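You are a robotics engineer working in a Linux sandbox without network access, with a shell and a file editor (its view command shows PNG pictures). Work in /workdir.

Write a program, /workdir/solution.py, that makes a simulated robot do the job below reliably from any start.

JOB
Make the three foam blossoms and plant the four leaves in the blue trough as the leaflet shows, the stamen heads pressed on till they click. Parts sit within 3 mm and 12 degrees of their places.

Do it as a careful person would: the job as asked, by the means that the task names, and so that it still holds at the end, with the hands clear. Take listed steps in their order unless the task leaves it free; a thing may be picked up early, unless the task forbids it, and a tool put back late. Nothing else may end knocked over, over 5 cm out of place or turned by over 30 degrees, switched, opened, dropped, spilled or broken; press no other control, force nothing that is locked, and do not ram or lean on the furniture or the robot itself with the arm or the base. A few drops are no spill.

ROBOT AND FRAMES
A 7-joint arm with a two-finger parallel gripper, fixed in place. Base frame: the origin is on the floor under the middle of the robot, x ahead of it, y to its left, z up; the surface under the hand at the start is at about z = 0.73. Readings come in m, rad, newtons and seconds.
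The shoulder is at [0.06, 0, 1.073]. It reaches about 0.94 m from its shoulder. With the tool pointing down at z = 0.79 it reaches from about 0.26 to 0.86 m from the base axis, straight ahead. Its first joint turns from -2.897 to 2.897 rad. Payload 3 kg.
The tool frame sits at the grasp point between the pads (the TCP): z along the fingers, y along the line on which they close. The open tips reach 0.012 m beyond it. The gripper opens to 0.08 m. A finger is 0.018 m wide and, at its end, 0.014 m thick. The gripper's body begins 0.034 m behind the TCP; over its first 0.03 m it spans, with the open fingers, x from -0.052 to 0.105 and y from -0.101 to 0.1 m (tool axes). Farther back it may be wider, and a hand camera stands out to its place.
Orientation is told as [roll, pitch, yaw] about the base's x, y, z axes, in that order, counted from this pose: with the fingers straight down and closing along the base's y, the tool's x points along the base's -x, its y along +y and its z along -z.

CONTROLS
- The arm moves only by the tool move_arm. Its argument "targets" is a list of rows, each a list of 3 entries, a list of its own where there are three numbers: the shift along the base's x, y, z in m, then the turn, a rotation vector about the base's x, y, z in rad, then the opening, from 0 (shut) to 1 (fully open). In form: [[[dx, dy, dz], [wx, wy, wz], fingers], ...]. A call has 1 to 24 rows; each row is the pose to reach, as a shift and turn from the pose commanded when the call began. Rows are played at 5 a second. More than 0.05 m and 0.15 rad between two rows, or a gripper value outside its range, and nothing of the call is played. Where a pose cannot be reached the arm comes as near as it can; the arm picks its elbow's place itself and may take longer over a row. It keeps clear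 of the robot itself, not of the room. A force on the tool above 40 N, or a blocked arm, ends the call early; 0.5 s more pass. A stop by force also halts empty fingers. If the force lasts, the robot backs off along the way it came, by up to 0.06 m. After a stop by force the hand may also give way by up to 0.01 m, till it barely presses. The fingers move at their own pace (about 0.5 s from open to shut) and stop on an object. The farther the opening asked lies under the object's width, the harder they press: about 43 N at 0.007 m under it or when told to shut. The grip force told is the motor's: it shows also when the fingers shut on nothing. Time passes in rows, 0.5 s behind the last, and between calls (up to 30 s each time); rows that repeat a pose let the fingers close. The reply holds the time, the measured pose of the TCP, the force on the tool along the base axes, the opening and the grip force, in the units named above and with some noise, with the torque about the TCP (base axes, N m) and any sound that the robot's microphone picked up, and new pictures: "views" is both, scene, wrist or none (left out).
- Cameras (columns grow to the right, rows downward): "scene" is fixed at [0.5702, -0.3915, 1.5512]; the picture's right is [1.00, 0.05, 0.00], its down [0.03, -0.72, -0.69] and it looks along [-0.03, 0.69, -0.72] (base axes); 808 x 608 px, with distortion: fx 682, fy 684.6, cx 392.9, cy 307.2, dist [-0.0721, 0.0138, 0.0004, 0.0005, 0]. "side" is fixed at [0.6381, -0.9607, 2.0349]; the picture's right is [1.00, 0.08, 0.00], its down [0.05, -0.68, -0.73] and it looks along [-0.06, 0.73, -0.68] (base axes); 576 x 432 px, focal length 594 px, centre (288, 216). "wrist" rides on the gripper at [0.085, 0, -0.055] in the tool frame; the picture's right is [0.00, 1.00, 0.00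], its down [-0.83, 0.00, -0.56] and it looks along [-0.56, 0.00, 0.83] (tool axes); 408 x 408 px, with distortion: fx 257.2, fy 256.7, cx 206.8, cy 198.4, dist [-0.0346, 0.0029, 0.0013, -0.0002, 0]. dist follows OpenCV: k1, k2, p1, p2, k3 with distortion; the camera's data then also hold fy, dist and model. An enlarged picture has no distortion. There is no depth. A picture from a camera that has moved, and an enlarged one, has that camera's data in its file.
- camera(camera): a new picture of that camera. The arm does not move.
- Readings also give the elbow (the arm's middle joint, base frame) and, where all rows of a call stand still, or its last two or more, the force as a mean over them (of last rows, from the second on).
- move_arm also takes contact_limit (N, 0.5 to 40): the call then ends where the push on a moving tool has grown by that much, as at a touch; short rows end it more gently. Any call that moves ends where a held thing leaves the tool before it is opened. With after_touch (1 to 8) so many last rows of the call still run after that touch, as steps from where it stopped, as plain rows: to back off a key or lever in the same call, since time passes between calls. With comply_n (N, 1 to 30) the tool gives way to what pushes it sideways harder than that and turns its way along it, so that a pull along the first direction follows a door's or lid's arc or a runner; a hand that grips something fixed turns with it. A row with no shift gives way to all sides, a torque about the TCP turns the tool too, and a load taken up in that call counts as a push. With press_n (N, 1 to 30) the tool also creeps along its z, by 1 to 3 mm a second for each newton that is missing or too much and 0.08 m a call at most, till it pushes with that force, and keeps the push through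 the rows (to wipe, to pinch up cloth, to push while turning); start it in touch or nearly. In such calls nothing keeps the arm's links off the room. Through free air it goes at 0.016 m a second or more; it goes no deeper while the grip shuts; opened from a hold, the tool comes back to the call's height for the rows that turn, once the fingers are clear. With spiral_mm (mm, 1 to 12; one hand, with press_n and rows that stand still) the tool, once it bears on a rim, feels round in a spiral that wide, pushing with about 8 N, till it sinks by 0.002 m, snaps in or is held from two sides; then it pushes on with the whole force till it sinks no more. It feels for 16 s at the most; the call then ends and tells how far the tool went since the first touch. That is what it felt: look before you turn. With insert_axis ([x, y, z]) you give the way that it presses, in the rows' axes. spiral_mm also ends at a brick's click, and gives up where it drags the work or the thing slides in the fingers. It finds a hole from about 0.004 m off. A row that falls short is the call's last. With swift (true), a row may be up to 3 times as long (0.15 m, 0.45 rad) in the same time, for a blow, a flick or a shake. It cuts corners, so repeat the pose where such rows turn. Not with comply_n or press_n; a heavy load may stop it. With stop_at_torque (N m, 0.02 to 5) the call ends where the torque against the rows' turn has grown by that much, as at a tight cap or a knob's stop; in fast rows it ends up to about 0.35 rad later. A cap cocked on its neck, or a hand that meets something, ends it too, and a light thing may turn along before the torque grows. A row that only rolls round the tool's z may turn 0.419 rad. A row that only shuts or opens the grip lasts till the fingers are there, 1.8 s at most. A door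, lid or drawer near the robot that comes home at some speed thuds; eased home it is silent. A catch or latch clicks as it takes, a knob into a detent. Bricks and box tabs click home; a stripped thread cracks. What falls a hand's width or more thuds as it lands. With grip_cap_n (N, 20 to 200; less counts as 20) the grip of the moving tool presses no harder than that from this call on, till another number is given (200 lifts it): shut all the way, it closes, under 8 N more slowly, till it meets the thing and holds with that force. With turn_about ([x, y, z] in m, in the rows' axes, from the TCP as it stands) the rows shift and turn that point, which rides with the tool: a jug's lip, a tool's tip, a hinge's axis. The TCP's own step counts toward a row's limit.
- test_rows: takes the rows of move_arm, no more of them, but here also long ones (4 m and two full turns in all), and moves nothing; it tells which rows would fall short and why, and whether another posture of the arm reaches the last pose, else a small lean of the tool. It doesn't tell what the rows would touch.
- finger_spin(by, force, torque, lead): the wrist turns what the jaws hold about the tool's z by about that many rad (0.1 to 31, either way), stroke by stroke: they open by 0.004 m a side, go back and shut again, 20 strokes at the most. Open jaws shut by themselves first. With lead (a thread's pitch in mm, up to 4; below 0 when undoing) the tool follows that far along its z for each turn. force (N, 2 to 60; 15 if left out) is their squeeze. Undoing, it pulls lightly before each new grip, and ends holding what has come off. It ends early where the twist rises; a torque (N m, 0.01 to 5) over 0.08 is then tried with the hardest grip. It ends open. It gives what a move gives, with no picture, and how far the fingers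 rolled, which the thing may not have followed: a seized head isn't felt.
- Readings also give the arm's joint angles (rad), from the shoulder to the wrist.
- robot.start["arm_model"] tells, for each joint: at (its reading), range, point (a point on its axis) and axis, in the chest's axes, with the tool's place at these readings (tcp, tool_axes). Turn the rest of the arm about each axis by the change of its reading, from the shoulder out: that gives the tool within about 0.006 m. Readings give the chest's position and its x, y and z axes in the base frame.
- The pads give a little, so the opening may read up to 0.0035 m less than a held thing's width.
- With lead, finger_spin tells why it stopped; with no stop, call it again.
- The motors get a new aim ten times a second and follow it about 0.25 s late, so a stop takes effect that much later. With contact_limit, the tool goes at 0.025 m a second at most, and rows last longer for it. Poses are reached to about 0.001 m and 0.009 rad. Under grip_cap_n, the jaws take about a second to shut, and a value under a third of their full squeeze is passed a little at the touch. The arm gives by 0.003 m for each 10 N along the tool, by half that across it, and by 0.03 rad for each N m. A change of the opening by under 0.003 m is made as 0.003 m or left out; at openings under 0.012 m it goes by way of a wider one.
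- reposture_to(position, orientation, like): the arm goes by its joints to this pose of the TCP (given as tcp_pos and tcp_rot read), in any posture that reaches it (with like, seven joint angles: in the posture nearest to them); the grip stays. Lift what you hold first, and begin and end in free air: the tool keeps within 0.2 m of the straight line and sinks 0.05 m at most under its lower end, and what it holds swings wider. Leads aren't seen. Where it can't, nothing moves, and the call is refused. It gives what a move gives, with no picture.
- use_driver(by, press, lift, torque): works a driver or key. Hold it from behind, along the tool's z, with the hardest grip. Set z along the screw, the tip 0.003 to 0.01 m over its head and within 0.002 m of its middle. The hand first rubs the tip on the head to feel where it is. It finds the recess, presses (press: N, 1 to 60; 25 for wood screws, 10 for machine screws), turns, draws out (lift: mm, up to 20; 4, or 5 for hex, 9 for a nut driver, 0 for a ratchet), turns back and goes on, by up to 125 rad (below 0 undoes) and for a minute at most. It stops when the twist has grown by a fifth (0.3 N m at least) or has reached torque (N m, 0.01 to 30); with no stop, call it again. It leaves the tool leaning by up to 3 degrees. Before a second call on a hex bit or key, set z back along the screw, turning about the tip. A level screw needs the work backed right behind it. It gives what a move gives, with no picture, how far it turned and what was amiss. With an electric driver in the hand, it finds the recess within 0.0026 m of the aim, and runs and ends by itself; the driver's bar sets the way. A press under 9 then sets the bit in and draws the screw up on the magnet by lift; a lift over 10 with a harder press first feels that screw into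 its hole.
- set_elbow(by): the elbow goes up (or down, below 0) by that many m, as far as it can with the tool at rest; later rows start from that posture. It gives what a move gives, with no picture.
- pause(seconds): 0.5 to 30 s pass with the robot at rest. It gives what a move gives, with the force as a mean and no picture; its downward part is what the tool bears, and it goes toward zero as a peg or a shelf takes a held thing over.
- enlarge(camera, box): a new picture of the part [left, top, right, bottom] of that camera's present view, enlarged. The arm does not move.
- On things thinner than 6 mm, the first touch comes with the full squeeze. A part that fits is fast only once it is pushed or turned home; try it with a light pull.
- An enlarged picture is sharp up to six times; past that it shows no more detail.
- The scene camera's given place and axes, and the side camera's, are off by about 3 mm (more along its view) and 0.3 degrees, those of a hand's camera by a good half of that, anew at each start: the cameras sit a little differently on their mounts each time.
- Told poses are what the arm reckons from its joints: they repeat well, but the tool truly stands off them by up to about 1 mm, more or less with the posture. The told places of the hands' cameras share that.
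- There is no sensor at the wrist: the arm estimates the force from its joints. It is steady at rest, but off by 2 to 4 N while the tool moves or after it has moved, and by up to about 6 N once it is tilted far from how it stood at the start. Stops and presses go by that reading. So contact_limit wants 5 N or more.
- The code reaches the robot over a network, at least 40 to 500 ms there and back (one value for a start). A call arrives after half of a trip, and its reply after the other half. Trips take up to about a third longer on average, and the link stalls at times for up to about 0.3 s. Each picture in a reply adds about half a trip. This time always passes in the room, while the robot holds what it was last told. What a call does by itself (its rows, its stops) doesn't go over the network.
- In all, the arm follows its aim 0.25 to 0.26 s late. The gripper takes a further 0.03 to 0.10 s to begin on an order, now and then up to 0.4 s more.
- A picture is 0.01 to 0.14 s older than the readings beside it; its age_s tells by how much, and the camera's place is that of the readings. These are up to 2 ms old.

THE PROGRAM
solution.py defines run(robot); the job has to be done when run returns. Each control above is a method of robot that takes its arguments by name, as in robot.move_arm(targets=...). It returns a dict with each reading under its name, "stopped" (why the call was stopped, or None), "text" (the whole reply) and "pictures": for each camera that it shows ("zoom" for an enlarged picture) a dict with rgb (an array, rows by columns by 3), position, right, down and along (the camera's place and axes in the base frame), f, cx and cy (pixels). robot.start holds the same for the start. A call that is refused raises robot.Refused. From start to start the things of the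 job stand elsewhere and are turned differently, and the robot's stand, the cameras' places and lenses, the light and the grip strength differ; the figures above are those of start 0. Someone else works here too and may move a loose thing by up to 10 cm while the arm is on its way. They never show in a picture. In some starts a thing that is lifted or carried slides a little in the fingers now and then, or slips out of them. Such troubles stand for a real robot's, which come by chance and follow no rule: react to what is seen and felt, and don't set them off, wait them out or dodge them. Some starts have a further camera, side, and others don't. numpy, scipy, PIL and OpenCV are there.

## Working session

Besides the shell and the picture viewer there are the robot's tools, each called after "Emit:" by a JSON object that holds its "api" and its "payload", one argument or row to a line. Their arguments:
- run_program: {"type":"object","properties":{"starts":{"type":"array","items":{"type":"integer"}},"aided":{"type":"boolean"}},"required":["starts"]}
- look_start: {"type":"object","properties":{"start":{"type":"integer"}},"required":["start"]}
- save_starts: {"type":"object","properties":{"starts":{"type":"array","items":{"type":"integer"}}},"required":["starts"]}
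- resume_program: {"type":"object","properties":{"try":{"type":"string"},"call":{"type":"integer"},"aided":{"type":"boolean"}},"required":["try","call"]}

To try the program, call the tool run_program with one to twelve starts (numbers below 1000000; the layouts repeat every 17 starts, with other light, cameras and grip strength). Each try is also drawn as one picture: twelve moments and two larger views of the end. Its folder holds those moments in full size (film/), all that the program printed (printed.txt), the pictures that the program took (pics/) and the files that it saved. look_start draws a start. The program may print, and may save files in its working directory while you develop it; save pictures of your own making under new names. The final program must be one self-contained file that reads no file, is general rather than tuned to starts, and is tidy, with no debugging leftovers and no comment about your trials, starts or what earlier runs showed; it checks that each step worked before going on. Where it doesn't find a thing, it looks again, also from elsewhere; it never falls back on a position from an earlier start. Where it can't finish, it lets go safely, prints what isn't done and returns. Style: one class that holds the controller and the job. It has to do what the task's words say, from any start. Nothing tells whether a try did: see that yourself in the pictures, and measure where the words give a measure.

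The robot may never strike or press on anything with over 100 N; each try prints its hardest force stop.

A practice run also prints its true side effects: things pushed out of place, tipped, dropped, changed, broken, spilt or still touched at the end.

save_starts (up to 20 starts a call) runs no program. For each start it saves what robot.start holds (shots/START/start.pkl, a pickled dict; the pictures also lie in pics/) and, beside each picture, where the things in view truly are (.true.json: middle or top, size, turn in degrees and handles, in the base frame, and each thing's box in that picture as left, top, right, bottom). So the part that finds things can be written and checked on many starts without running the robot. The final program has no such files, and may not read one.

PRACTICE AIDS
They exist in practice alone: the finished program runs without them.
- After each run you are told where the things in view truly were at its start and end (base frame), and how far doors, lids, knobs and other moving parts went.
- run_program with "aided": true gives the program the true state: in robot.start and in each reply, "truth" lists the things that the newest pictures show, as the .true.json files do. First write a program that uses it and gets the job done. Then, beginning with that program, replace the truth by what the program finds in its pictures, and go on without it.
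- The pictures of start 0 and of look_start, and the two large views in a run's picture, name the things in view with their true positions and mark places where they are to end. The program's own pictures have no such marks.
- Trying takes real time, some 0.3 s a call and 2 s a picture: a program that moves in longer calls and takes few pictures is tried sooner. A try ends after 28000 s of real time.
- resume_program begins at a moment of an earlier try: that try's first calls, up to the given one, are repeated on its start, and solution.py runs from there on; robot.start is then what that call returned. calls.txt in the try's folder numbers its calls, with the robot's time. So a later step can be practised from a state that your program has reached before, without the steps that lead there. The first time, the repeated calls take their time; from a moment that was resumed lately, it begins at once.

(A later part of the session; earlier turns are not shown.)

```bash
cd /workdir; cat src/j_grasp.py src/b_kit.py src/d_fit.py
```

```text
# ---------------------------------------------------------------- ways to hold the parts (mm and degrees)

PAD, SIGHT_TO_PADS = box_corners(FINGER[0])[:, ::2], unit([-85, 0, 63])


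def pinches(sides, leans, pasts, lows):
    """Tool poses in a part's frame that close across its axis, each with the camera on either hand: coming from a
    side, leaning so far off the axis, the pads reaching so far past the axis and so low along it."""
    side, lean, past, low = [a.ravel() for a in np.meshgrid(sides, leans, pasts, lows)]
    tools, rounds = np.tile(np.eye(4), (2, len(side), 1, 1))
    tools[:, :3, :3] = Rotation.from_rotvec(np.outer(np.radians(lean), [0, 1, 0])).as_matrix() @ POINTING_DOWN[:3, :3]
    tools[:, :3:2, 3] = np.column_stack([-past, low]) * MM - (tools[:, :3:2, :3:2] @ PAD.T).min(2)
    rounds[:, :3, :3] = Rotation.from_rotvec(np.outer(np.radians(side), UP)).as_matrix()
    return np.concatenate([rounds @ tools, rounds @ tools @ spin(180)])


def grasp_set(tools, cost, width, grip, spread):
    """Grasps of a place that wide, with the opening that holds it and the one with which the hand comes and goes."""
    return [Record(tools=tools, cost=cost + np.zeros(len(tools)), width=width * MM, grip=grip * MM, spread=spread * MM,
                   askew=np.eye(4))]


def shank_grasps(span, width, grip, spread, lows):
    """Grasps of a round shank between two heights; the more of it lies on the pads, the better."""
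    tools = pinches(0, range(0, 181, 10), (2.2, 3.4, 4.8, 8), lows)
    axis = carried(inverse(tools), np.outer(np.arange(*span, 0.5) * MM, UP))
    axis[..., 1] = 7 * MM
    covered = (np.clip(-box_gap(axis, FINGER[0]) / (4 * MM), 0, 1) ** 2).sum(1) / 2
    tools, cost = tools[covered > 0.7], 5 / (0.7 + covered[covered > 0.7])
    return [grasp_set(spin(side) @ tools, cost, width, grip, spread)[0] for side in range(0, 360, 10)]


def stalk_grasps():
    """Grasps of the leaf's shank with which the fingers keep off the blade even as they sink into the foam."""
    grasps = joined(shank_grasps((0, 17), 12, 0, 21, (-17, -14, -11, -9.6, -8.4, -7.2, -5, -3, 1, 3, 6)))
    points = mesh([blade("leaf")], 1).points
    root = points[np.abs(points[:, 0] - 7.5 * MM) < 2.6 * MM]
    gaps = [points_gap(tools, 6.3 * MM, 0.012, root) for tools in np.array_split(grasps.tools, 50)]
    return [chosen(grasps, np.concatenate(gaps) > 0)]


def brush_grasps():
    """Grasps of the stamen head's brush with which the camera sees it from the side, and so how it leans."""
    grasps = joined(shank_grasps((11, 23), 17, 0, 25, (0, 3, 6, 9, 11)))
    aside = np.degrees(np.arccos(np.abs(grasps.tools[:, 2, :3] @ SIGHT_TO_PADS)))
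    return rated(grasps, np.where(aside > 20, (np.maximum(0, 60 - aside) / 25) ** 2, np.inf))


def blade_grasps():
    """Grasps of the leaf by the faces of its blade, from all round."""
    tools = [pose(np.array([radius, 0, height]) * MM) @ turn([0, -np.radians(slope), 0]) @ spin(side)
             @ turn([np.pi / 2, 0, 0]) @ pose(UP * (past * MM - PAD_TIP)) @ spin(flip)
             for radius, height, slope in ((17, 19, 23), (27, 22.5, 16), (37, 24.5, 8)) for side in range(0, 360, 10)
             for past in (-2, 2) for flip in (0, 180)]
    return grasp_set(np.array(tools), 1, 1.5, 0, 16)


def rough_grasps(points, T):
    """Pinches at any slant with the widest of a part's points on the pads: good enough to move it where there is room."""
    turns = np.array([spin(yaw) @ POINTING_DOWN @ turn([roll, pitch, 0]) for yaw in range(0, 360, 10)
                      for roll in np.linspace(-0.36, 0.36, 7) for pitch in np.linspace(-0.75, 0.75, 11)])
    tools = inverse(pose(axes=T[:3, :3])) @ turns
    local = points @ tools[:, :3, :3]
    ends = [np.average(local, 1, np.exp(side * local[..., 1:2] / (0.4 * MM)) * np.ones(3)) for side in (-1, 1)]
    span, middle = np.abs(ends[1] - ends[0]) / MM, (ends[0] + ends[1]) / 2
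    skew, grasps = np.hypot(span[:, 0], span[:, 2]) / span[:, 1], []
    for aside in (-6, -3, 0, 3, 6):
        for past in (1.5, 2.5, 4, 6):
            margin = np.minimum(PAD_HALF / MM - abs(aside) - span[:, 0] / 2, past - span[:, 2] / 2)
            good = (margin > 0) & (skew < 0.5)
            placed = tools[good]
            placed[:, :3, 3] = np.einsum("nij,nj->ni", placed[:, :3, :3], middle[good] + [aside * MM, 0, past * MM - PAD_TIP])
            width = span[good, 1] + 0.8
            grasps += grasp_set(placed, 4 * skew[good] + 3 / (1 + margin[good]), width, 0.86 * width, width + 6)
    return joined(grasps)


def slanted(grasps, rolls, yaws):
    """The grasps with the pads set askew and the fingers opened just enough: the part comes into line as they close."""
    pivot, skewed = pose(UP * 0.008), []
    for roll, yaw in [(roll, yaw) for roll in rolls for yaw in yaws]:
        width = grasps.width + 0.016 * np.hypot(roll, yaw) ** 1.3 * np.where(grasps.width < 3 * MM, 1.8, 1)
        askew = pivot @ turn([roll, 0, yaw]) @ inverse(pivot)
        skewed.append(Record(tools=grasps.tools @ askew, askew=askew, grip=grasps.grip, width=width, spread=width + 6 * MM,
                             cost=grasps.cost + 1 + 3 * np.hypot(roll, yaw)))
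    return joined(skewed)


def makeshift_grasps(part):
    """Sets of grasps, each less sure than the last, for a part that is hard to get at."""
    if part.kind != "leaf":
        yield rough_grasps(MODELS[part.kind].hull, part.pose)
        return
    yield slanted(GRASPS["leaf"], (-0.4, 0, 0.4), (-0.4, 0, 0.4))
    yield slanted(joined(blade_grasps()), np.linspace(-0.5, 0.5, 11), np.linspace(-0.8, 0.8, 9))
    points = mesh([blade("leaf")], 1).points
    yield joined([rough_grasps(spread_out(points[np.abs(points[:, 0] - radius * MM) < 4 * MM], 40), part.pose)
                  for radius in (17, 23, 29, 36)])


def rim_grasps(side, low, width, grip, aside=0.0):
    """Grasps of a layer by its rim: upright, and, for one that lies on its face, from its back."""
    grasps = []
    for lean, height in [(lean, low - lean / 12) for lean in (0, 9, 18, 27)] + [(180, -5), (168, -7), (156, -8)]:
        past = (PAD_HALF * abs(np.cos(np.radians(lean))) + 0.006 * np.sin(np.radians(lean))) / MM
        tools = np.concatenate([pinches(np.arange(5) * 72 + side + half, lean, past + sign * aside, height + up)
                                for half, sign in ((0, -1), (180, 1)) for up in (0, 1.5)])
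        for roll in (0, -9, 9):
            cost = (min(lean, 180 - lean) / 22) ** 2 + abs(roll) / 8 + 0.1 * (tools[:, 2, 3] - tools[:, 2, 3].min()) / MM
            grasps += grasp_set(tools @ pose(UP * 0.005) @ turn([np.radians(roll), 0, 0]) @ pose(UP * -0.005), cost,
                                width, grip, 1.05 * width + 10)
    return grasps


def joined(grasps):
    return Record(**{name: np.concatenate([np.resize(getattr(each, name), (len(each.tools), *shape)) for each in grasps])
                     for name, shape in dict(tools=(4, 4), askew=(4, 4), cost=(), width=(), grip=(), spread=()).items()})


def chosen(grasps, index):
    return Record(**{name: values[index] for name, values in vars(grasps).items()})


def rated(grasps, cost):
    """The grasps with a further cost, less those for which it is endless."""
    return chosen(Record(**{**vars(grasps), "cost": grasps.cost + cost}), np.isfinite(cost))


def clear_of(kind, grasps):
    """Those grasps with which the fingers keep off the rest of the part as they come and as they close."""
    points, gaps = spread_out(MODELS[kind].points, 200), [[]]
    for first in range(0, len(grasps.cost), 500):
        some = chosen(grasps, slice(first, first + 500))
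        closed = np.maximum(some.width + 2 * MM, 5.5 * MM)
        gaps.append(np.min([points_gap(some.tools @ pose(UP * -back), some.spread if back else closed, some.spread, points)
                            for back in (0, 0.012, 0.024)], 0))
    gap = np.concatenate(gaps)
    return rated(grasps, np.where(gap > 0, np.maximum(0, 1 - gap / MM), np.inf))


GRASPS = dict(
    calyx=joined(rim_grasps(0, 3.2, 32.6, 29.7, 1)), large=joined(rim_grasps(90, 4, 56.5, 47)),
    medium=joined(rim_grasps(90, 6, 47, 39)), small=joined(rim_grasps(90, 7, 38.3, 33.2)),
    leaf=clear_of("leaf", joined(stalk_grasps() + blade_grasps())),
    head=brush_grasps())


def pinch_point(kind, seat):
    """The point of a part, seated so in the fingers, about which it may swivel."""
    if kind == "leaf":
        return inverse(seat)[:3, 3]
    points = MODELS[kind].hull
    return np.mean([np.average(points, 0, np.exp(side * apply(seat, points)[:, 1] / MM)) for side in (-1, 1)], 0)


def without_holes(view, trough):
    """The view with the trough's holes blanked out, as their rims would pass for the end of a leaf's pin."""
    depth = view.depth.copy()
    for hole in HOLES:
        rim = apply(trough, [np.r_[hole, 0] * MM + 6.5 * MM * bearing(degrees) for degrees in range(0, 360, 30)])
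        if in_picture(view, pixels(view, rim)).any():
            cv2.fillConvexPoly(depth, pixels(view, rim).astype(np.int32), 0)
    return Record(**{**vars(view), "depth": depth})


def held_fit(kind, seat, view, squash, measured):
    """Fits a part in the fingers, which may have slid down or swivelled from its seat there. The picture tells little
    of its distance, so that is left to the seat of a head or calyx, and to the measured seat of a leaf."""
    leaf, axes, pivot = kind == "leaf", view.tool[:3, :3], pinch_point(kind, seat)
    pinch = dict(twist=6, pivot=pivot, axis=axes[:, 1], squash=squash, squash_doubt=0.1 * squash + 1e-5)
    ways = dict(leaf=dict(shift=2), calyx=dict(shift=(0.1, 1, 1), axes=axes),
                head=dict(shift=(1.2, 1.2, 0.15), reaches=FINE_REACHES)).get(kind, dict(shift=(1.2, 1.2, 0.8)))
    best, good = Record(fit=-1), dict(leaf=0.86, calyx=0.86, head=0.7).get(kind, 0.78)
    if leaf and measured:
        fit = refine(MODELS[kind], view.tool @ seat, [view], shift=(0.4, 1, 0.4), axes=axes, tilt=2, **pinch)
        best = Record(pose=fit.pose, fit=fit.fit + 0.03, seat=inverse(view.tool) @ fit.pose)
    for drop, tip in [(drop, tip) for drop in (0, 3, 6, 10, -3) for tip in (0, -0.15, 0.15, -0.3, 0.3, -0.47, 0.47)]:
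        if best.fit > good:
            break
        guess = nudged(view.tool @ seat, np.r_[-UP * drop * MM, axes[:, 1] * tip], pivot)
        fit = Record(pose=guess)
        for _ in range(1 + leaf):
            fit = refine(MODELS[kind], fit.pose, [view], tilt=6, **pinch, **ways)
        if fit.fit > best.fit + (0.01 if leaf else 0.05):
            best = Record(pose=fit.pose, fit=fit.fit, seat=inverse(view.tool) @ (fit.pose if leaf else guess))
    return best


def lean_cost(arm, tools):
    """A first, quick rating of the tool's poses: upright is best; out of reach or in the table won't do."""
    cost, index = np.full(len(tools), np.inf), np.flatnonzero((tools[:, 2, 2] < 0) & within_reach(arm, tools))
    ends = carried(tools[index], np.array([(-PAD_HALF, 0, PAD_TIP), (PAD_HALF, 0, PAD_TIP), (0.1, 0, -0.05)]))
    index = index[room_gap(ends).min(1) > 0]
    cost[index] = (np.degrees(np.arccos(np.minimum(-tools[index, 2, 2], 1))) / 60) ** 2
    return cost


def backed_off(tools, share=1.0):
    """The poses drawn back along the fingers: twice as far if these lie low, as then a leaf's blade may rest on them."""
    out = np.array(tools)
    out[..., :3, 3] -= out[..., :3, 2] * share * APPROACH * (1 + (out[..., 2:3, 2] > -0.5))
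    return out


def between_pads(tools, spread, points):
    """Whether the fingers would catch one of the points as they close, at each pose."""
    local = (points - tools[:, None, :3, 3]) @ tools[:, :3, :3]
    return np.any((np.abs(local[..., 1]) < spread[:, None] / 2) & (box_gap(local * [1, 0, 1], FINGER[0]) < MM), 1)


def crowding_cost(tools, spread, fixed, loose):
    """Rates the room that the open hand has at the poses, and on its way out along the fingers."""
    cost = np.zeros(len(tools))
    for share, wanted in ((0, 0.5), (0.17, 2.5), (0.5, 4), (1, 6)):
        left = np.flatnonzero(np.isfinite(cost))
        for index in np.array_split(left, len(left) // 2000 + 1):
            out = backed_off(tools[index], share)
            gap, brush = hand_gap(out, spread[index], fixed) / MM, nearby_gap(out, spread[index], loose) / MM
            cost[index] += np.where((gap > 0.3) & (brush > -5),
                                    np.maximum(0, 1 - gap / wanted) + np.maximum(0, 1 - brush / 3) ** 2, np.inf)
    return cost


# ---------------------------------------------------------------- where the parts go

APPROACH, HOVER, HEAD_HEIGHT = 35 * MM, 9 * MM, 24.7 * MM
LANE = boxes((-150, 150, 50, 160, -60, 100))[0]
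# Where to try for a hole or a pin, one after another: along the camera's sight and across it.
TRIES = np.array([(0, 0), (1, 0), (-1.1, 0), (0.3, 1.1), (0.3, -1.1), (2.1, 0), (-2.1, 0)]) * MM
# The share of the tolerances that a part may use when it is put in, and before it is worth taking out again.
AT_FIRST, AT_LAST = 0.75, 0.96
SEATS = dict(calyx=0, large=11.9, medium=18.5, small=25.3, head=32.5)
# How high over its seat a part may be let go (mm), the best first.
RELEASES = dict(leaf=(0,), calyx=(1.5, 4, 7), large=(3, 6, 9), medium=(3, 6, 9), small=(3, 6, 8), head=(1.6,))
# How a part may be laid down, and what that costs. A layer let go on its edge drops on its back.
RESTS = dict(leaf=[(turn([side * np.radians(tilt), 0, 0]) @ spin(side * roll), cost) for side in (-1, 1)
                   for tilt, roll, cost in ((90, 20, 0), (90, 5, 2), (110, 10, 3), (130, 10, 4), (65, 15, 3))],
             head=[(turn([0, 1.48, 0]) @ spin(roll), 0) for roll in range(0, 360, 20)],
             **dict.fromkeys(LAYERS, [(np.eye(4), 0)] + [(turn([0, tilt, 0]) @ spin(roll), 2 + 2 * tilt)
                                                         for tilt in (0.9, 1.25, 1.5) for roll in range(0, 72, 18)]))


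def make_slots():
    """The places of all parts, in the leaflet's order. The left leaf is the last, as its hole is the best stand."""
    slots = [Record(kind="leaf", name=f"leaf {k + 1}", mouth=0.0,
                    pose=pose(np.r_[HOLES[k], 0] * MM) @ spin(LEAF_HEADINGS[k])) for k in (3, 2, 1, 0)]
    return slots + [Record(kind=kind, name=f"{NAMES[kind]} of blossom {k + 1}", mouth=(z + PIN_LENGTH) * MM,
                           pose=pose(np.array([x, y, z + SEATS[kind]]) * MM) @ spin(LAYER_HEADINGS.get(kind, 0)))
                    for kind in SEATS for k, (x, y, z) in enumerate(STEMS)]


def make_target(T, cost, role, mouth):
    """A pose in which to let a part go, the way out from there, and how far along it the part comes to the mouth."""
    return Record(pose=T, cost=cost, role=role, rise=max(0.0, mouth - T[2, 3]), way=UP if role == "rest" else T[:3, 2])


def is_at(kind, T, place, share):
    """Whether a part keeps within that share of the tolerances; a stamen head may still be waiting to be pressed on."""
    return distance(T, place) < (3 * share + (kind == "head")) * MM and np.hypot(*tilt_and_twist(kind, T, place)) < 12 * share


def home_targets(slot, trough):
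    mouth = slot.mouth + (LEAF_PIN if slot.kind == "leaf" else 0)
    return [make_target(shifted(trough @ slot.pose, UP * height * MM) @ spin(yaw), 0.4 * k, "home", mouth)
            for k, height in enumerate(RELEASES[slot.kind]) for yaw in range(0, 360, max(20, SYMMETRY[slot.kind]))]


def stand_targets(trough):
    """A leaf stuck into a hole, if need be leaning; best turned so that it can be taken again from above."""
    targets, above = [], pinches(180, 0, 3.6, 6)
    for place in (pose(np.r_[hole, 0] * MM) @ spin(yaw) for hole in HOLES for yaw in range(0, 360, 20)):
        cramped = hand_gap(place @ above, 0.021, STEM_POINTS).max() < 3 * MM
        targets += [make_target(trough @ place @ turn(bearing(side * 110 + 90) * np.radians(tilt)),
                                2 + 3 * cramped + (tilt / 10) ** 2, "stand", LEAF_PIN)
                    for tilt, side in [(0, 1)] + [(tilt, side) for tilt in (5, 9, 12, 16) for side in (-1, 1)]]
    return targets


def pairings(targets, grasps, pairs):
    """For numbered pairs of a target and a grasp: the tool's poses, and how far a leaf must stay out of a stand
    for the pads to clear the soil."""
    target, grasp = np.divmod(pairs, len(grasps.cost))
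    tools = targets.poses[target] @ grasps.tools[grasp]
    lowest = tools[:, 2, 3] + PAD_TIP * tools[:, 2, 2] - np.abs(tools[:, 2, :2]) @ [PAD_HALF, 0.017]
    lifts = np.maximum(0.5 * MM, MM - lowest) * targets.stands[target]
    tools[:, :3, 3] += lifts[:, None] * targets.poses[target, :3, 2]
    return tools, lifts


def rest_targets(part, spots):
    """The part laid down at the spots, in a handy way or else as it lies now."""
    targets = []
    for rest, cost in RESTS[part.kind] + [(pose(axes=part.pose[:3, :3]), 6)]:
        points = apply(rest, MODELS[part.kind].hull)
        resting = shifted(rest, -np.r_[points[:, :2].mean(0), points[:, 2].min()])
        targets += [make_target(pose(spot + UP * drop * MM) @ spin(yaw) @ resting, 15 + cost + 0.3 * k + drop / 2, "rest", -1)
                    for k, spot in enumerate(spots) for yaw in range(0, 360, 60) for drop in (1.2, 5)]
    return targets


# ---------------------------------------------------------------- the kit (mm)
# The trough's frame: origin in the middle of the soil, x along it to the right, y towards the leaflet.

HOLES = ((-125, -30), (-45, -30), (45, -30), (125, -30))
LEAF_HEADINGS = (-145, -105, -75, -35)
STEMS = ((-95, 22, 30), (0, 22, 48), (95, 22, 30))
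PIN_LENGTH, LEAF_PIN, SHANK = 40.3, 16 * MM, 12 * MM
LAYERS = ("calyx", "large", "medium", "small")
NAMES = dict(leaf="leaf", calyx="calyx", large="large petal layer", medium="medium petal layer",
             small="small petal layer", head="stamen head")
LAYER_HEADINGS = dict(calyx=0, large=0, medium=36, small=0)
HUBS = dict(calyx=(7.55, 11.8), large=(6.2, 7.2), medium=(6.2, 7.2), small=(6.2, 7.2))
# A blade: its thickness, its cupping, and along its rib the radius, the height and the half width.
BLADES = dict(
    calyx=(0.6, 0.19, [(5.3, 9.7, 3.5), (7.1, 9.8, 4.5), (8.9, 9.7, 4.7), (11.2, 9.4, 4.0), (13.6, 9.0, 2.7),
                       (15.3, 8.6, 1.5), (16.5, 8.3, 0.6), (17.1, 8.1, 0.1)]),
    large=(0.95, 0.1, [(5.0, 1.3, 2.5), (9.3, 1.3, 6.5), (13.6, 1.8, 8.3), (19.2, 3.2, 10.1), (24.4, 5.8, 10.6),
                       (27.6, 8.7, 8.4), (29.3, 11.1, 5.0), (30.0, 12.3, 0.6)]),
    medium=(0.95, 0.1, [(3.9, 0.9, 2.5), (8.0, 1.2, 5.3), (12.0, 1.9, 7.0), (17.1, 3.7, 8.8), (21.4, 6.9, 8.8),
                        (23.7, 10.3, 6.7), (24.5, 12.9, 4.1), (24.6, 14.2, 0.6)]),
    small=(0.95, 0.12, [(3.6, 1.1, 2.0), (7.2, 1.1, 4.3), (10.8, 2.0, 5.8), (15.0, 4.5, 7.3), (18.1, 8.2, 6.9),
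                        (19.6, 11.5, 5.1), (20.0, 14.0, 3.2), (20.1, 15.2, 0.4)]),
    leaf=(0.8, 0.16, [(1.1, 9.5, 2.5), (8.3, 14.1, 9.1), (15.9, 17.8, 12.9), (26.6, 21.6, 13.6), (37.7, 23.8, 10.2),
                      (46.2, 24.4, 5.9), (51.9, 24.2, 2.3), (54.7, 24.0, 0.3)]))


def blade(kind, degrees=0):
    thickness, cupping, stations = BLADES[kind]
    radius, height, half = np.array(stations).T[:, :, None]
    slope = np.arctan2(np.gradient(height, axis=0), np.gradient(radius, axis=0))
    across = np.array([-1, -0.5, 0, 0.5, 1, 1, 0.5, 0, -0.5, -1])
    lift = cupping * half * across ** 2 + np.repeat([0.5, -0.5], 5) * thickness
    points = np.dstack([radius - np.sin(slope) * lift, half * across, height + np.cos(slope) * lift])
    return surface(apply(spin(degrees), points), closed=True)


def part_mesh(kind):
    if kind == "leaf":
        return mesh([lathe([(0, -16), (1.55, -16), (3, -14), (3, 0), (6, 0), (6, 17), (4, 20), (0, 20)], sides=16),
                     blade(kind)], 1.5)
    if kind == "head":
        return mesh([lathe([(2.2, 1), (3.2, 0), (5.6, 0), (6.1, 0.5), (6.1, 8.1), (6, 8.1), (5.6, 10.9), (4.9, 10.9),
                            (7.7, 21), (7.1, 22.2), (3.6, 23.6), (0, 24.4)])], 1.0)
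    radius, height = HUBS[kind]
    hub = lathe([(2.18, 0), (radius, 0), (radius, height), (2.18, height), (2.18, 0)])
    return mesh([hub] + [blade(kind, 72 * k) for k in range(5)], 1.5)


def trough_mesh():
    def outline(length, width, radius, z):
        return [(sx * (length - radius) + radius * np.cos(a), sy * (width - radius) + radius * np.sin(a), z)
                for k, (sx, sy) in enumerate([(1, 1), (-1, 1), (-1, -1), (1, -1)])
                for a in (np.linspace(0, 1, 5) + k) * np.pi / 2]
    pieces = [surface([outline(147, 50, 12, -40), outline(147, 50, 12, 0), outline(142.8, 45.8, 7.9, 0)], closed=True),
              surface([outline(142.8, 45.8, 7.9, -0.01), outline(0.04, 0.04, 0.02, -0.01)], closed=True)]
    pieces += [lathe([(5.25, 0), (3.2, 0)], hole, 16) for hole in HOLES]
    return mesh(pieces + stem_pieces(), 3)


def stem_pieces():
    return [lathe([(2.9, 0), (2.9, z - 5), (5.6, z), (1.75, z), (1.75, z + PIN_LENGTH - 2), (0.4, z + PIN_LENGTH)],
                  (x, y), 12) for x, y, z in STEMS]


MODELS = {kind: part_mesh(kind) for kind in LAYERS + ("leaf", "head")}
MODELS.update(trough=trough_mesh(), stems=mesh(stem_pieces(), 1))


# ---------------------------------------------------------------- fitting models to pictures

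REACHES, FINE_REACHES = (3, 2, 1.2, 0.7, 0.5), (3, 2, 1.2, 0.7, 0.4, 0.25)


def squashed(T, axis, share):
    """T with the thing squeezed by that share along the axis, about its own origin."""
    return pose(T[:3, 3], (np.eye(3) - share * np.outer(axis, axis)) @ T[:3, :3])


def edge_equations(view, model, T, reach):
    """For each edge point seen: the point, its pixel's gradient, the miss in pixels and a weight."""
    index, uv, normals = contour(view, model, T)
    points = apply(T, model.points[index])
    if not len(index):
        return points, points, np.zeros(0), np.zeros(0), 1.0
    local = apply(inverse(view.eye), points)
    scaled = normals * view.focal / local[:, 2:]
    gradient = np.column_stack([scaled, -np.sum(scaled * local[:, :2], 1) / local[:, 2]]) @ view.eye[:3, :3].T
    reach = max(2.0, reach * view.focal[0] / np.median(local[:, 2]))
    miss, strength = nearest_edges(view, uv, normals, reach)
    return points, gradient, miss, np.clip((strength - 1) / 8, 0, 1), reach


def robust_step(jacobian, miss, weight, scale, stiffness, offset):
    """Least squares that discounts stray edges, with a pull of offset + step towards nil."""
    step = np.zeros(jacobian.shape[1])
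    for widen in (4, 2, 1.4, 1, 1, 1):
        trust = jacobian.T * (weight / (1 + ((miss - jacobian @ step) / (scale * widen)) ** 2))
        step = np.linalg.solve(trust @ jacobian + np.diag(stiffness), trust @ miss - stiffness * offset)
    return step


def refine(model, T, views, reaches=REACHES, shift=5.0, tilt=20.0, twist=20.0, axes=None, pivot=(0, 0, 0),
           axis=UP, squash=0.0, squash_doubt=1e-5):
    """Moves the model till its contours lie on the pictures' edges, turning it about a pivot of its own. Doubts and
    reaches are in mm and degrees; the shift's doubt may differ along the axes, else across and along the line of sight."""
    doubt, offset = np.r_[np.ones(3) * shift * MM, np.radians([tilt, tilt, twist]), squash_doubt], np.zeros(7)
    if axes is None:
        axes = frame(apply(T, model.middle) - views[0].eye[:3, 3], views[0].eye[:3, 0])
    for reach in reaches:
        rows = []
        for view in views:
            points, gradient, miss, weight, span = edge_equations(view, model, squashed(T, axis, squash), reach * MM)
            jacobian = np.column_stack([gradient @ axes, np.cross(points - apply(T, pivot), gradient),
                                        -(gradient @ axis) * ((points - T[:3, 3]) @ axis)])
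            rows.append((jacobian, miss, weight * 0.2, np.full(len(miss), max(0.5, span / 5))))
        step = robust_step(*map(np.concatenate, zip(*rows)), doubt ** -2.0, offset)
        offset += step
        T, squash = nudged(T, np.r_[axes @ step[:3], step[3:6]], pivot), squash + step[6]
    return Record(pose=T, squash=squash, fit=edge_fit(model, squashed(T, axis, squash), views, min(0.7, 1.4 * reaches[-1])))


def edge_fit(model, T, views, reach=0.7):
    """The share of the model's contour that lies on an edge."""
    hits = []
    for view in views:
        _, _, miss, weight, span = edge_equations(view, model, T, reach * MM)
        hits.append((np.abs(miss) < 0.65 * span) * np.minimum(1, 3 * weight))
    hits = np.concatenate(hits)
    return float(hits.sum() / max(len(hits), 30))
```

```bash
cd /workdir; cat dbg.py t1.py ev.sh seg.sh tw.py st.py dev.py sub.py; cat src/h_parts.py; ls runs | tail -12
```

```text
import pickle,sys,time,traceback,os
np.set_printoptions(precision=4,suppress=True,linewidth=170)
cv2.setNumThreads(1)
_log=open('log.txt','w'); _t0=time.time(); _n=[0]; _last={}
def log(*a): print(*a,file=_log,flush=True)
def desc(T): return 'xyz%s yaw%.1f tilt%.1f'%(np.round(T[:3,3]/MM,1),heading(T[:3,0]),angle(T[:3,2],UP))
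def pack(v):
    d=dict(vars(v)); d.pop('lab'); d.pop('owner',0); d['depth0']=cv2.imencode('.png',np.minimum(d.pop('depth')*1e4,65000).astype(np.uint16))[1]; d['rgb']=cv2.imencode('.png',v.rgb)[1]; return d
def show(view,items,text=''):
    im=view.rgb[...,::-1].copy()
    for k,(m,T) in enumerate(items):
        for u in contour(view,m,T)[1]: cv2.circle(im,tuple(np.round(u*8).astype(int).tolist()),4,[(0,0,255),(255,0,255),(255,128,0)][k%3],-1,cv2.LINE_AA,3)
    _n[0]+=1; cv2.putText(im,'%d %s'%(_n[0],text),(2,16),0,.6,(255,255,255),2); cv2.imwrite('d%03d.jpg'%_n[0],im); pickle.dump((pack(view),[T for m,T in items]),open('d%03d.pkl'%_n[0],'wb')); return 'd%03d'%_n[0]
def state(f):
    r=f.reply; return '#%d t%.0f tcp%s ln%.0f w%.1f g%.1f F%s'%(f.robot.n,r['time_s'],np.round(f.tool[:3,3]/MM,1),angle(f.tool[:3,2],-UP),r['grip_width']/MM,r['finger_force'],np.round(f.world[:3,:3].T@r['wrist_force'],1))
def wrap(name,after=None,before=None,failed=None):
    old=getattr(Florist,name)
    def new(self,*a,**k):
        t=time.process_time()
        if before: before(self,*a,**k)
        try: r=old(self,*a,**k)
        except Trouble as e:
            if not hasattr(e,'seen'): e.seen=1; log('  !!',name,e,'|',state(self),failed(self,*a) if failed else '')
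            raise
        if after: after(self,r,time.process_time()-t,*a,**k)
        return r
    setattr(Florist,name,new)
_refine=refine
def refine(*a,**k):
    r=_refine(*a,**k); F=_last.setdefault('fits',[]); F.append(Record(**vars(r),model=a[0],views=a[2])); del F[:-60]; return r
def _snap(f,r,*a,**k): _last['view']=r
wrap('snap',_snap)
def lastfits(kind):
    F=[f for f in _last.get('fits',[]) if f.model is MODELS[kind]]; return [f for f in F if f.views[-1].rgb is F[-1].views[-1].rgb]
def bestfit(kind='trough'): return max(lastfits(kind),key=lambda f:f.fit,default=Record(fit=0,pose=np.eye(4),squash=0,views=[_last['view']]))
def showbest(kind,text):
    b=bestfit(kind); return 'fit%.2f n%d sq%.2f '%(b.fit,len(lastfits(kind)),b.squash)+' '.join(show(v,[(MODELS[kind],squashed(b.pose,v.tool[:3,1],b.squash)),(MODELS['trough'],v.screens[1][0])],text) for v in b.views)
wrap('plan',lambda f,r,t,part,slot: log(' plan %.1fs'%t,desc(part.pose),'->',r.target.role,desc(r.target.pose),'c%.1f'%r.cost,'G',np.round(r.grasp.tools[:3,3]/MM,1),'th%.0f ln%.0f w%.0f'%(angle(r.grasp.tools[:3,2],-UP),angle((part.pose@r.grasp.tools)[:3,2],-UP),r.grasp.width/MM)),failed=lambda f,p,s:desc(p.pose))
def _held(f,r,t,**k):
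    p=f.held; log('  held moved%.1f'%(r/MM),np.round(p.in_hand[:3,3]/MM,1),desc(p.pose),showbest(p.kind,'held'),state(f))
wrap('study_held',_held,failed=lambda f:showbest(f.held.kind,'held?'))
wrap('take',failed=lambda f,p,pl:showbest(p.kind,'take?'))
def _sort(f,r,t,views,point,radius):
    L=[p for p in f.loose if in_picture(views[-1],pixels(views[-1],middle_of(p)))]
    if radius==0: [show(v,[(MODELS[p.kind],p.pose) for p in L if p.sure],'look') for v in views]; return
    log(' look%d %.1fs'%(len(views),t),np.round(point/MM),' '.join('%s%s%s'%(p.kind,'' if p.sure else '?',np.round(middle_of(p)[:2]/MM).astype(int)) for p in L),[show(v,[(MODELS[p.kind],p.pose) for p in L if p.sure],'look') for v in views])
wrap('sort_out',_sort)
wrap('survey',lambda f,r,t,*a: log('survey',{k:sum(p.kind==k and p.sure for p in f.loose) for k in COLOURS},'clues',sum(not p.sure for p in f.loose)))
wrap('find_leaflet',lambda f,r,t,v: log('leaflet',f.leaflet[0]/MM))
wrap('hover',lambda f,r,t,*a: log('  hover',r.role,desc(r.pose)))
wrap('lower',lambda f,r,t,T: log('  lower',r,state(f)))
wrap('press',lambda f,r,t,*a: log('  press',f.clicks,state(f)))
wrap('review',before=lambda f,slot: log(' review',slot.name,'#%d'%f.robot.n))
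wrap('go'); wrap('put'); wrap('carry'); wrap('look')
wrap('sits_well',lambda f,r,t,p,slot,*a: log('  SITS' if r else '  !! sits badly','d%.1f a%.1f/%.1f'%(distance(p.pose,f.trough@slot.pose)/MM,*tilt_and_twist(p.kind,p.pose,f.trough@slot.pose)),desc(p.pose),showbest(p.kind,'sits')))
wrap('pick_out',before=lambda f,slot: (log('== %s cpu%.0f real%.0f'%(slot.name,time.process_time(),time.time()-_t0),state(f)),save(f)))
wrap('recover',lambda f,r,t: log('  recovered',state(f)))
wrap('travel')
wrap('slack',lambda f,r,t,*a: log('  slack',np.round(r/MM,1),'fit%.2f'%bestfit().fit) if r is not None else log('  NO SLACK',np.round(bestfit().pose[:3,3]/MM,1),showbest('trough','slack')))
wrap('follow_trough',lambda f,r,t: log('  TROUGH',desc(f.trough)))
CAP=2800
class Counted:
    def __init__(s,robot,n=0,start=None): s.r,s.n,s.Refused=robot,n,robot.Refused; s.start=start or robot.start
    def __getattr__(s,name):
        def call(**k):
            s.n+=1
            if s.n>CAP: raise Missing('call cap')
            try: r=getattr(s.r,name)(**k)
            except s.Refused as e: log('    REFUSED',s.n,name,e,'from',np.array(getattr(s,'q',[])),'to',np.array(k.get('like',[])),np.array(k.get('position',[]))); raise
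            if 'joint angles' in r: s.q=r['joint angles']
            if 'heard' in r['text']: log('    SOUND',s.n,[l for l in r['text'].split('\n') if 'heard' in l])
            if r.get('stopped'): log('    stop',s.n,r['stopped'][:90])
            return r
        return call
def save(f):
    d={k:v for k,v in vars(f).items() if k not in('robot','lens')}; d['reply']=None
    pickle.dump(d,open('s%04d.pkl'%f.robot.n,'wb'))
def restore(robot,run,n):
    st=pickle.load(open('/workdir/runs/%s/start.pkl'%run,'rb'))
    f=Florist(Counted(robot,n,st)); vars(f).update(pickle.load(open('/workdir/runs/%s/s%04d.pkl'%(run,n),'rb'))); f.note(f.robot.pause(seconds=.5)); pickle.dump(st,open('start.pkl','wb')); return f
def fresh(robot):
    st=dict(robot.start); st['pictures']={'wrist':st['pictures']['wrist'],'scene':None}; pickle.dump(st,open('start.pkl','wb')); return Florist(Counted(robot))
def carry_on(f,kinds=("leaf","lane",*LAYERS,"head","leaf")):
    try:
        for kind in kinds: f.clear_lane() if kind=="lane" else f.complete(kind)
    except (Trouble,Missing) as e: log('GAVE UP',e); print('GAVE UP',e)
    globals()['CAP']=1e9; f.step(.04)
    log('END',len(f.planted),state(f)); print('planted',len(f.planted))
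def run(robot):
    f=fresh(robot); f.find_trough(); f.survey(); carry_on(f)
# events per slot: ev.sh RUN
python3 - "$@" <<'P'
import sys,re
for run in sys.argv[1:]:
    out=[];cur=None;rev=False
    for l in open('runs/%s/log.txt'%run):
        if l.startswith('=='):
            n=re.sub(r' cpu.*','',l[3:].strip()); n=n.replace(' petal layer','').replace(' of blossom ','').replace('stamen ','').replace(' ',''); rev=False
            if n!=cur: out.append(' '+n[:2]+n[-1]+'#'+re.search(r'#(\d+)',l)[1]+':'); cur=n
            else: out.append(',')
        elif l.startswith(' review'): rev=True
        elif l.startswith(' plan'): out.append({'home':'H','stand':'S','rest':'R'}[re.search(r'-> (\w+)',l)[1]])
        elif 'hover' in l and '!!' not in l: out.append(l.split()[1][0])
        elif 'lower False' in l: out.append('m')
        elif l.startswith('  press'): out.append('P')
        elif 'snap' in l: out.append('!')
        elif 'SITS' in l:
            d,t,w=map(float,re.search(r'd([\d.]+) a([\d.]+)/([\d.]+)',l).groups())
            out.append(('.' if rev else '=')+('%.1f/%.0f/%.0f'%(d,t,w) if d>2 or t>7.5 or w>4 else ''))
        elif 'sits badly' in l: out.append('(%sbad '%('rev ' if rev else '')+re.search(r' d([\d.]+ a[\d.]+/\d+)',l)[1]+')')
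        elif '!!' in l: out.append('['+re.sub(r'the (leaf|calyx|stamen head|\w+ petal layer)','',' '.join(l.split('|')[0].split()[2:])).strip()[:16]+']')
        elif 'TROUGH' in l: out.append('T')
        elif 'thud' in l: out.append('*')
        elif 'REFUSED' in l: out.append('?')
        elif l.startswith('survey'): out.append('V')
        elif l.startswith('GAVE') or l.startswith('END'): out.append(' '+l.strip()[:14])
    s=''.join(out); s=re.sub(r' \w+#\d+:Hh=(P!|!P)?(?=[ .])',lambda m:' +',s)
    print(run,s)
P
# seg.sh RUN fromcall nlines
awk -v n=$2 '{ if (!on && $1=="==" && match($0,/#[0-9]+/) && substr($0,RSTART+1,RLENGTH-1)+0>=n) on=1; if (on) print }' runs/$1/log.txt | grep -v '^ look\|^  hover\|^  recovered' | sed -e 's/ cpu[0-9]* real[0-9]*//; s/  */ /g; s/\[ /[/g; s/stopped in row//; s/; the commanded.*//; s/the force on the tool changed by as much as was asked/touch/; s/ t[0-9]* tcp\[[^]]*\]//; s/ sq-*0.00//' | head -${3:-40} | cut -c1-170
from st import *
# timeline of leaf twists: tw.py RUN first last
def last_state(run,n):
    ns=[int(p[-8:-4]) for p in sorted(glob.glob('runs/%s/s[0-9]*.pkl'%run))]; return state(run,max([k for k in ns if k<=n] or ns[:1]))
def zview(run,path,f):
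    v=vfile(path); v.tool=inverse(f.world)@nudged(v.told,-f.bias)@inverse(f.camera); v.eye=v.tool@f.camera@f.mount
    v.screens=[(v.tool,np.concatenate([finger_boxes(.03),PALM[:1]])),(f.trough,TROUGH[None])]; return v
if __name__=='__main__':
    run,a,b=sys.argv[1],int(sys.argv[2]),int(sys.argv[3]); slots=[s for s in make_slots() if s.kind=='leaf'][::-1]
    for p in sorted(glob.glob('runs/%s/pics/*zoom.png'%run),key=lambda p:int(p.split('/')[-1].split('_')[0])):
        n=int(p.split('/')[-1].split('_')[0])
        if not a<=n<=b: continue
        f=last_state(run,n); v=zview(run,p,f); out=[]
        if v.focal[0]>900: continue
        for s in slots:
            T=f.trough@s.pose@turn([0,.09,0]); P=apply(T,MODELS['leaf'].hull)
            if in_sight(v,P[P[:,2]>.012]).mean()<.7: out.append('      '); continue
            r=max((refine(MODELS['leaf'],T@spin(y),[v],shift=1,tilt=2,twist=8) for y in (0,-15,15,-35,35)),key=lambda r:r.fit)
            out.append('%4.0f%s '%(wrapped(heading(r.pose[:3,0])-heading(T[:3,0])),' ' if r.fit>.7 else '?') if r.fit>.5 else '   ?  ')
        if ''.join(out).strip(' ?'): print(n,'|'.join(out))
from dev import *
def desc(T): return 'xyz%s yaw%.0f tilt%.0f'%(np.round(T[:3,3]/MM),heading(T[:3,0]),angle(T[:3,2],UP))
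class Fake:
    def __init__(s,run): s.start=pickle.load(open('runs/%s/start.pkl'%run,'rb'))
def state(run,n):
    f=Florist(Fake(run)); r=f.reply; vars(f).update(pickle.load(open('runs/%s/s%04d.pkl'%(run,n),'rb'))); f.reply=r; return f
def say(r,p):
    if not r: return print('  none')
    G=r.grasp.tools; print('  ->',r.target.role,desc(r.target.pose),'c%.1f th%.0f ln%.0f w%.0f'%(r.cost,angle(G[:3,2],-UP),angle((p.pose@G)[:3,2],-UP),r.grasp.width/MM),np.round(G[:3,3]/MM,1))
import glob,pickle,sys,time,json
import os
open('/tmp/all.py','w').write(_src:=''.join(open(_f).read() for _f in sorted(glob.glob('/workdir/src/[a-y]_*.py')))); exec(compile(_src,'/tmp/all.py','exec'))
np.set_printoptions(precision=4,suppress=True,linewidth=170)
from mont import mont
def vfile(path):
    path=path.replace('.png',''); d=json.load(open(path+'.json')); d['rgb']=cv2.imread(path+'.png')[...,::-1]; return make_view(d)
def draw(view,items,scale=1,col=None):
    im=cv2.resize(view.rgb[...,::-1].copy(),None,fx=scale,fy=scale,interpolation=cv2.INTER_CUBIC)
    for k,(m,T) in enumerate(items):
        i,uv,n=contour(view,m,T)
        for u in uv:
            cv2.circle(im,tuple(np.round(((u+.5)*scale-.5)*8).astype(int).tolist()),5,col or [(0,0,255),(255,0,255),(255,128,0)][k%3],-1,cv2.LINE_AA,3)
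    return im
def shapefit(build,p0,groups,mount=None,fitmount=False,reaches=(12,8,5,4,3,3),fixed=(),posedof=None,viewshift=0,verbose=True,minstr=2.0,prior=1.0):
    """groups: list of dict(T,views[,run]); build(p)->(pieces,spacing). mount: dict run->6vec"""
    names=[k for k in p0 if k not in fixed]; p=dict(p0); mount={k:np.array(v,float) for k,v in (mount or {0:np.zeros(6)}).items()}; mk=list(mount)
    posedof=posedof or [0,1,2,3,4,5]; nd=len(posedof)
    keys=sorted({getattr(v,'key',0) for g in groups for v in g['views']}); vs={k:np.zeros(3) for k in keys}
    def eye(v,m,s): return shifted(v.told@nudged(np.eye(4),m[getattr(v,'run',mk[0])]*1e-3),s[getattr(v,'key',0)]*1e-3)
    for reach in reaches:
        pcs,sp=build(p); M=mesh(pcs,sp); obs=[]
        for gi,g in enumerate(groups):
            for v in g['views']:
                v.eye=eye(v,mount,vs); i,uv,n=contour(v,M,g['T'])
                if len(i)<3: continue
                d,s=nearest_edges(v,uv,n,max(2,reach*min(1,v.focal[0]/900))); ok=s>minstr
                obs.append((gi,v,i[ok],n[ok],np.sum(n*uv,1)[ok]+d[ok],np.minimum(1,np.sqrt(s[ok]/10))))
        V0=M.vertices; J=[]
        for k in names:
            q=dict(p); q[k]+=0.01; J.append((np.concatenate([v for v,_ in build(q)[0]])*MM-V0)/0.01)
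        J=np.array(J).reshape(len(names),*V0.shape)
        def unpack(x):
            a=len(names); dp=x[:a]; Ts=[]
            for g in groups:
                s=np.zeros(6); s[posedof]=x[a:a+nd]; a+=nd; Ts.append(nudged(g['T'],s*[1e-3,1e-3,1e-3,1e-2,1e-2,1e-2]))
            m=dict(mount); s=dict(vs)
            if fitmount:
                for k in mk: m[k]=mount[k]+x[a:a+6]; a+=6
            if viewshift:
                for k in keys: s[k]=vs[k]+x[a:a+3]; a+=3
            return dp,Ts,m,s
        def res(x,sep=False):
            dp,Ts,m,s=unpack(x); V=V0+np.tensordot(dp,J,1) if names else V0; P=V[M.ends[:,0]]*(1-M.share)+V[M.ends[:,1]]*M.share
            r=[(np.sum(n*pixels(v,apply(Ts[gi],P[i]),eye(v,m,s)),1)-t)*w for gi,v,i,n,t,w in obs]
            if sep: return r
            r.append(x*0.3*prior)
            if viewshift: r.append(np.concatenate([s[k] for k in keys])/viewshift*1.0)
            return np.concatenate(r)
        nx=len(names)+nd*len(groups)+6*len(mk)*fitmount+3*len(keys)*bool(viewshift)
        x=np.zeros(nx); r=res(x); Jx=np.array([(res(x+1e-3*e)-r)/1e-3 for e in np.eye(nx)]).T; n0=sum(len(o[2]) for o in obs)
        for it in range(15):
            rr=r+Jx@x; w=1/(1+(rr/max(0.5,reach/6))**2); w[n0:]=1
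            x=-np.linalg.solve((Jx.T*w)@Jx,(Jx.T*w)@r)
        dp,Ts,m2,s2=unpack(x); rs=res(x,True); mount,vs=m2,s2
        for k,d in zip(names,dp): p[k]+=d
        for g,T in zip(groups,Ts): g['T']=T
        if verbose: print('reach',reach,'med',round(float(np.median(np.abs(np.concatenate(rs)))),3),len(np.concatenate(rs)))
    for g in groups:
        for v in g['views']: v.eye=eye(v,mount,vs)
    return p,mount,vs,mesh(*build(p))
def pr(p): print({k:round(float(v),2) for k,v in p.items()})
def unpack(d):
    v=Record(**d); v.rgb=cv2.imdecode(d['rgb'],1); v.depth=np.full(v.rgb.shape[:2],9,np.float32); v.depth=cv2.imdecode(d['depth0'],-1).astype(np.float32)/1e4 if 'depth0' in d else v.depth; v.lab=cv2.cvtColor(cv2.GaussianBlur(v.rgb.astype(np.float32) / 255, (0, 0), 0.7), cv2.COLOR_RGB2Lab); return v
def load(d):
    o=pickle.load(open(d+'/out.pkl','rb')); o['views']=[unpack(v) for v in o['views']]; o['start']=int(d.rstrip('/').split('start')[1]); return o
KIND={'calyx':'calyx','large petal layer':'large','medium petal layer':'medium','small petal layer':'small','leaf pick':'leaf'}
def truth(start,world):
    t=json.load(open(f'/workdir/shots/{start%17}/pics/000_scene.true.json'))['things']
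    return [Record(kind=KIND[x['name']],centre=apply(inverse(world),x['centre']),yaw=x['yaw']-heading(world[:3,0]),tilt=x['tilt']) for x in t]
def sub(path, old, new):
    s=open(path).read(); assert s.count(old)==1,(path,old[:50],s.count(old)); open(path,'w').write(s.replace(old,new))
def subdef(path, name, new):
    import re
    s=open(path).read(); m=re.search(r'^( *)def %s\(.*?(?=^\n+\1(?:def |# ---)|^\n\n\S|\Z)'%name,s,re.S|re.M); assert m,name
    open(path,'w').write(s[:m.start()]+new.lstrip('\n')+s[m.end():])


# ---------------------------------------------------------------- telling parts from what they lie on

BACKDROP_TINTS = np.array([(0.2, -0.32), (0.06, 0.03), (0.23, -0.26), (-0.06, 0.04), (0.04, -0.03)])


def backdrop(view):
    """What each pixel would show without the parts: 0 hidden or unknown, 1 wood, 2 mat, 3 soil, 4 trough, 5 floor."""
    uv = np.dstack(np.meshgrid(*[np.arange(0.5, n, 2) for n in view.size]))
    eye, bench, mat, soil = view.eye[:3, 3], *[at_height(view, uv, box[2, 1]) for box in (BENCH, MAT, TROUGH)]
    label = np.where(bench[..., 1] < BENCH[1, 0], 5, 1)
    label[box_gap(mat, MAT) < 1e-6] = 2
    label[screened(eye, bench, ROOM[3:4] + [-MM, MM])] = 1
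    to_trough = inverse(view.screens[1][0])
    label[screened(apply(to_trough, eye), apply(to_trough, bench), ROOM[2:3] + [-MM, MM])] = 4
    label[box_gap(apply(to_trough, soil) * [1, 1, 0] - 0.01 * UP, TROUGH) < -4.2 * MM] = 3
    for T, solids in (view.screens[-1], (np.eye(4), ROOM[4:])):
        label[screened(apply(inverse(T), eye), apply(inverse(T), bench), solids + [-3 * MM, 3 * MM])] = 0
    label[np.abs(bench[..., 0] + 0.02) > 0.592] = 0
    return cv2.resize(label.astype(np.uint8), tuple(view.size), interpolation=cv2.INTER_NEAREST)


def hand_mask(view):
    mask, (T, solids) = np.zeros(view.rgb.shape[:2], np.uint8), view.screens[0]
    for box in solids[:2 * len(FINGER)] + [-2 * MM, 2 * MM]:
        cv2.fillConvexPoly(mask, cv2.convexHull(pixels(view, apply(T, box_corners(box))).astype(np.int32)), 1)
    return mask > 0


def tints(view):
    """Red and blue against green, as logarithms: these change little with shade."""
    logs = np.log(cv2.GaussianBlur(view.rgb.astype(np.float32), (0, 0), 0.9) + 6)
    return logs[..., ::2] - logs[..., 1:2]


def foreground(view):
    """The pixels that differ from the backdrop, and those of which nothing can be told."""
    label, tint, green = backdrop(view), tints(view), view.rgb[..., 1].astype(np.float32)
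    grain = np.linalg.norm(at_height(view, view.centre, MAT[2, 1]) - view.eye[:3, 3]) / view.focal[0] / MM
    blind = (label == 0) | hand_mask(view)
    odd, borders = np.full(label.shape, 9.0), np.zeros(label.shape)
    for k, usual in enumerate(BACKDROP_TINTS, 1):
        plain = (label == k) & (np.linalg.norm(tint - usual, axis=2) < 0.22) & ~blind & (view.owner == 0)
        typical = np.median(np.vstack([tint[plain], np.tile(usual, (200, 1))]), 0)
        way = typical - usual
        share = np.clip((tint - usual) @ way / (way @ way + 1e-6), 0.6 * (np.linalg.norm(way) < 0.09), 1)
        differs = np.linalg.norm(tint - usual - share[..., None] * way, axis=2)
        if k == 1:
            paler = cv2.morphologyEx(cv2.blur(view.rgb[..., 2], (3, 3)), cv2.MORPH_TOPHAT, disc(11 / grain)) > 18
            differs = np.where(view.rgb[..., 0] > 250, np.maximum(paler & (tint[..., 1] > -0.2), -0.36 - tint[..., 1]), differs)
        if k == 2 and plain.any():
            differs[green > 2.3 * np.median(green[plain])] = 1
        near = cv2.dilate((label == k).astype(np.uint8), disc(2.5 / grain)) > 0
        odd, borders = np.where(near, np.minimum(odd, differs), odd), borders + near
    mask = ((odd > np.where(borders > 1, 0.17, 0.12)) & ~blind).astype(np.uint8)
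    mask = cv2.morphologyEx(mask, cv2.MORPH_OPEN, disc(0.7 / grain))
    return cv2.morphologyEx(mask, cv2.MORPH_CLOSE, disc(1.0 / grain)) > 0, blind


def disc(radius):
    return cv2.getStructuringElement(cv2.MORPH_ELLIPSE, (2 * max(1, int(round(radius))) + 1,) * 2)
038_start36
038_start37
039_start28
039_start32
039_start36
039_start42
039_start46
039_start47
039_start50
039_start51
039_start52
039_start53
```

```bash
cd /workdir; export OMP_NUM_THREADS=1 OPENBLAS_NUM_THREADS=1; sh ev.sh 039_start32 039_start51 039_start50; (timeout 500 python tw.py 039_start32 150 900 > /tmp/tw32.txt &  timeout 500 python tw.py 039_start51 150 900 > /tmp/tw51.txt; wait); awk '{printf "%s\n",$0}' /tmp/tw32.txt | head -70
```

```text
039_start32 V + le3#144:Ss,Hh= le2#226:Sr,Ss,Ss,Hh= le1#381:Ss,Hh=.... ca1#486:H[is not where it ],Hh= + +... + + +... + me2#816:Hh=0.6/0/4 +..0.5/0/4. + sm2#952:Rh= sm3#985:Hh[is not in the fi]V,VHh=... + he2#1233:Rr,Hh=2.4/1/0!P he3#1326:Rr,Hh=!P.1.0/5/4(rev bad 0.6 a4.1/11).. le3#1444:R[is not in the fi]V,R[can't be made ou],STsm?sms,R[is not in the fi],Rr,Rr,Rr,Rr Noe#1918:[no way to take],[no free way],[no free way],[no free way] le3#2149:ST[can't be made ou],Sr,S?[can't be made ou]??,Rr Noe#2370:[no way to take] le3#2397:Rr,SsmTsmsmsmsmsmsm[keeps missing it],Rr,Sr,R[is not in the fi],Rr,R[is not in the fi] GAVE UP call c END 18 #2802 t
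039_start51 V le4#101:Rr,Rr,Ss,Hh= le3#254:Ssms,Hh= le2#351:Ss,Hh= le1#430:Ss,Hh=.... + + +... la1#672:Hhmhmh= + +... + + me3#884:Hhmhmh=... + sm2#983:H[is not in the fi],Hh= sm3#1035:H[is not in the fi],Rh=... he1#1107:Rr,Hr,Hh=2.1/1/0!P + he3#1340:Rr,Hh=2.1/1/0!P..0.8/5/9.. END 19 #1458 t
039_start50 V + + le2#184:Ss,Ss,Hh= le1#301:Ss,Hh=0.9/5/7....0.9/5/7 ca1#406:H[is not where it ],Hh= + +... + + +... + + +... + + sm3#882:Hhmh=... + + he3#1052:Hh=2.2/0/0!P....0.7/5/7 END 19 #1135 t
173       |      |      |  -3  
174       |      |   ?  |  -3  
211       |   ?  |   ?  |  -3  
254       |      |   ?  |  -4  
263       |      |   2  |      
264       |      |   2  |  -4  
330       |   ?  |   3  |  -2  
427       |  -0  |      |      
428    ?  |  -0  |      |      
461       |  -0  |      |      
462       |  -0  |   2  |  -5  
474   40  |      |      |      
479   40  |      |      |      
487   39  |      |      |      
502    ?  |  -1  |      |      
512   -1  |      |      |      
513   -1  |  -1  |      |      
518       |      |      |  -4  
519       |      |      |  -4  
524       |      |   2  |      
525       |      |   2  |  -4  
530       |  -1  |      |      
531   -1  |  -1  |   1  |      
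536   -1  |      |      |      
537   -1  |  -1  |      |      
562       |  -0  |      |      
586   -1  |  -0  |      |      
597   -1  |  -0  |      |      
628       |   0  |   1  |      
640       |   0  |   2  |      
663       |      |   1  |  -4  
672       |      |   1  |  -4  
678   -1  |  -1  |      |      
684       |  -0  |   2  |      
690       |      |   2  |  -4  
718       |  -0  |      |      
727       |  -0  |      |      
758   -1? |   0  |   2  |      
769    ?  |   0  |   2  |      
804       |      |   1  |  -4  
815       |      |   1  |  -5  
821   -1  |  -1  |      |      
827       |  -0  |   2  |      
834       |      |   2  |  -4  
865   -1  |  -1  |      |      
877   -1  |  -1  |      |      
```

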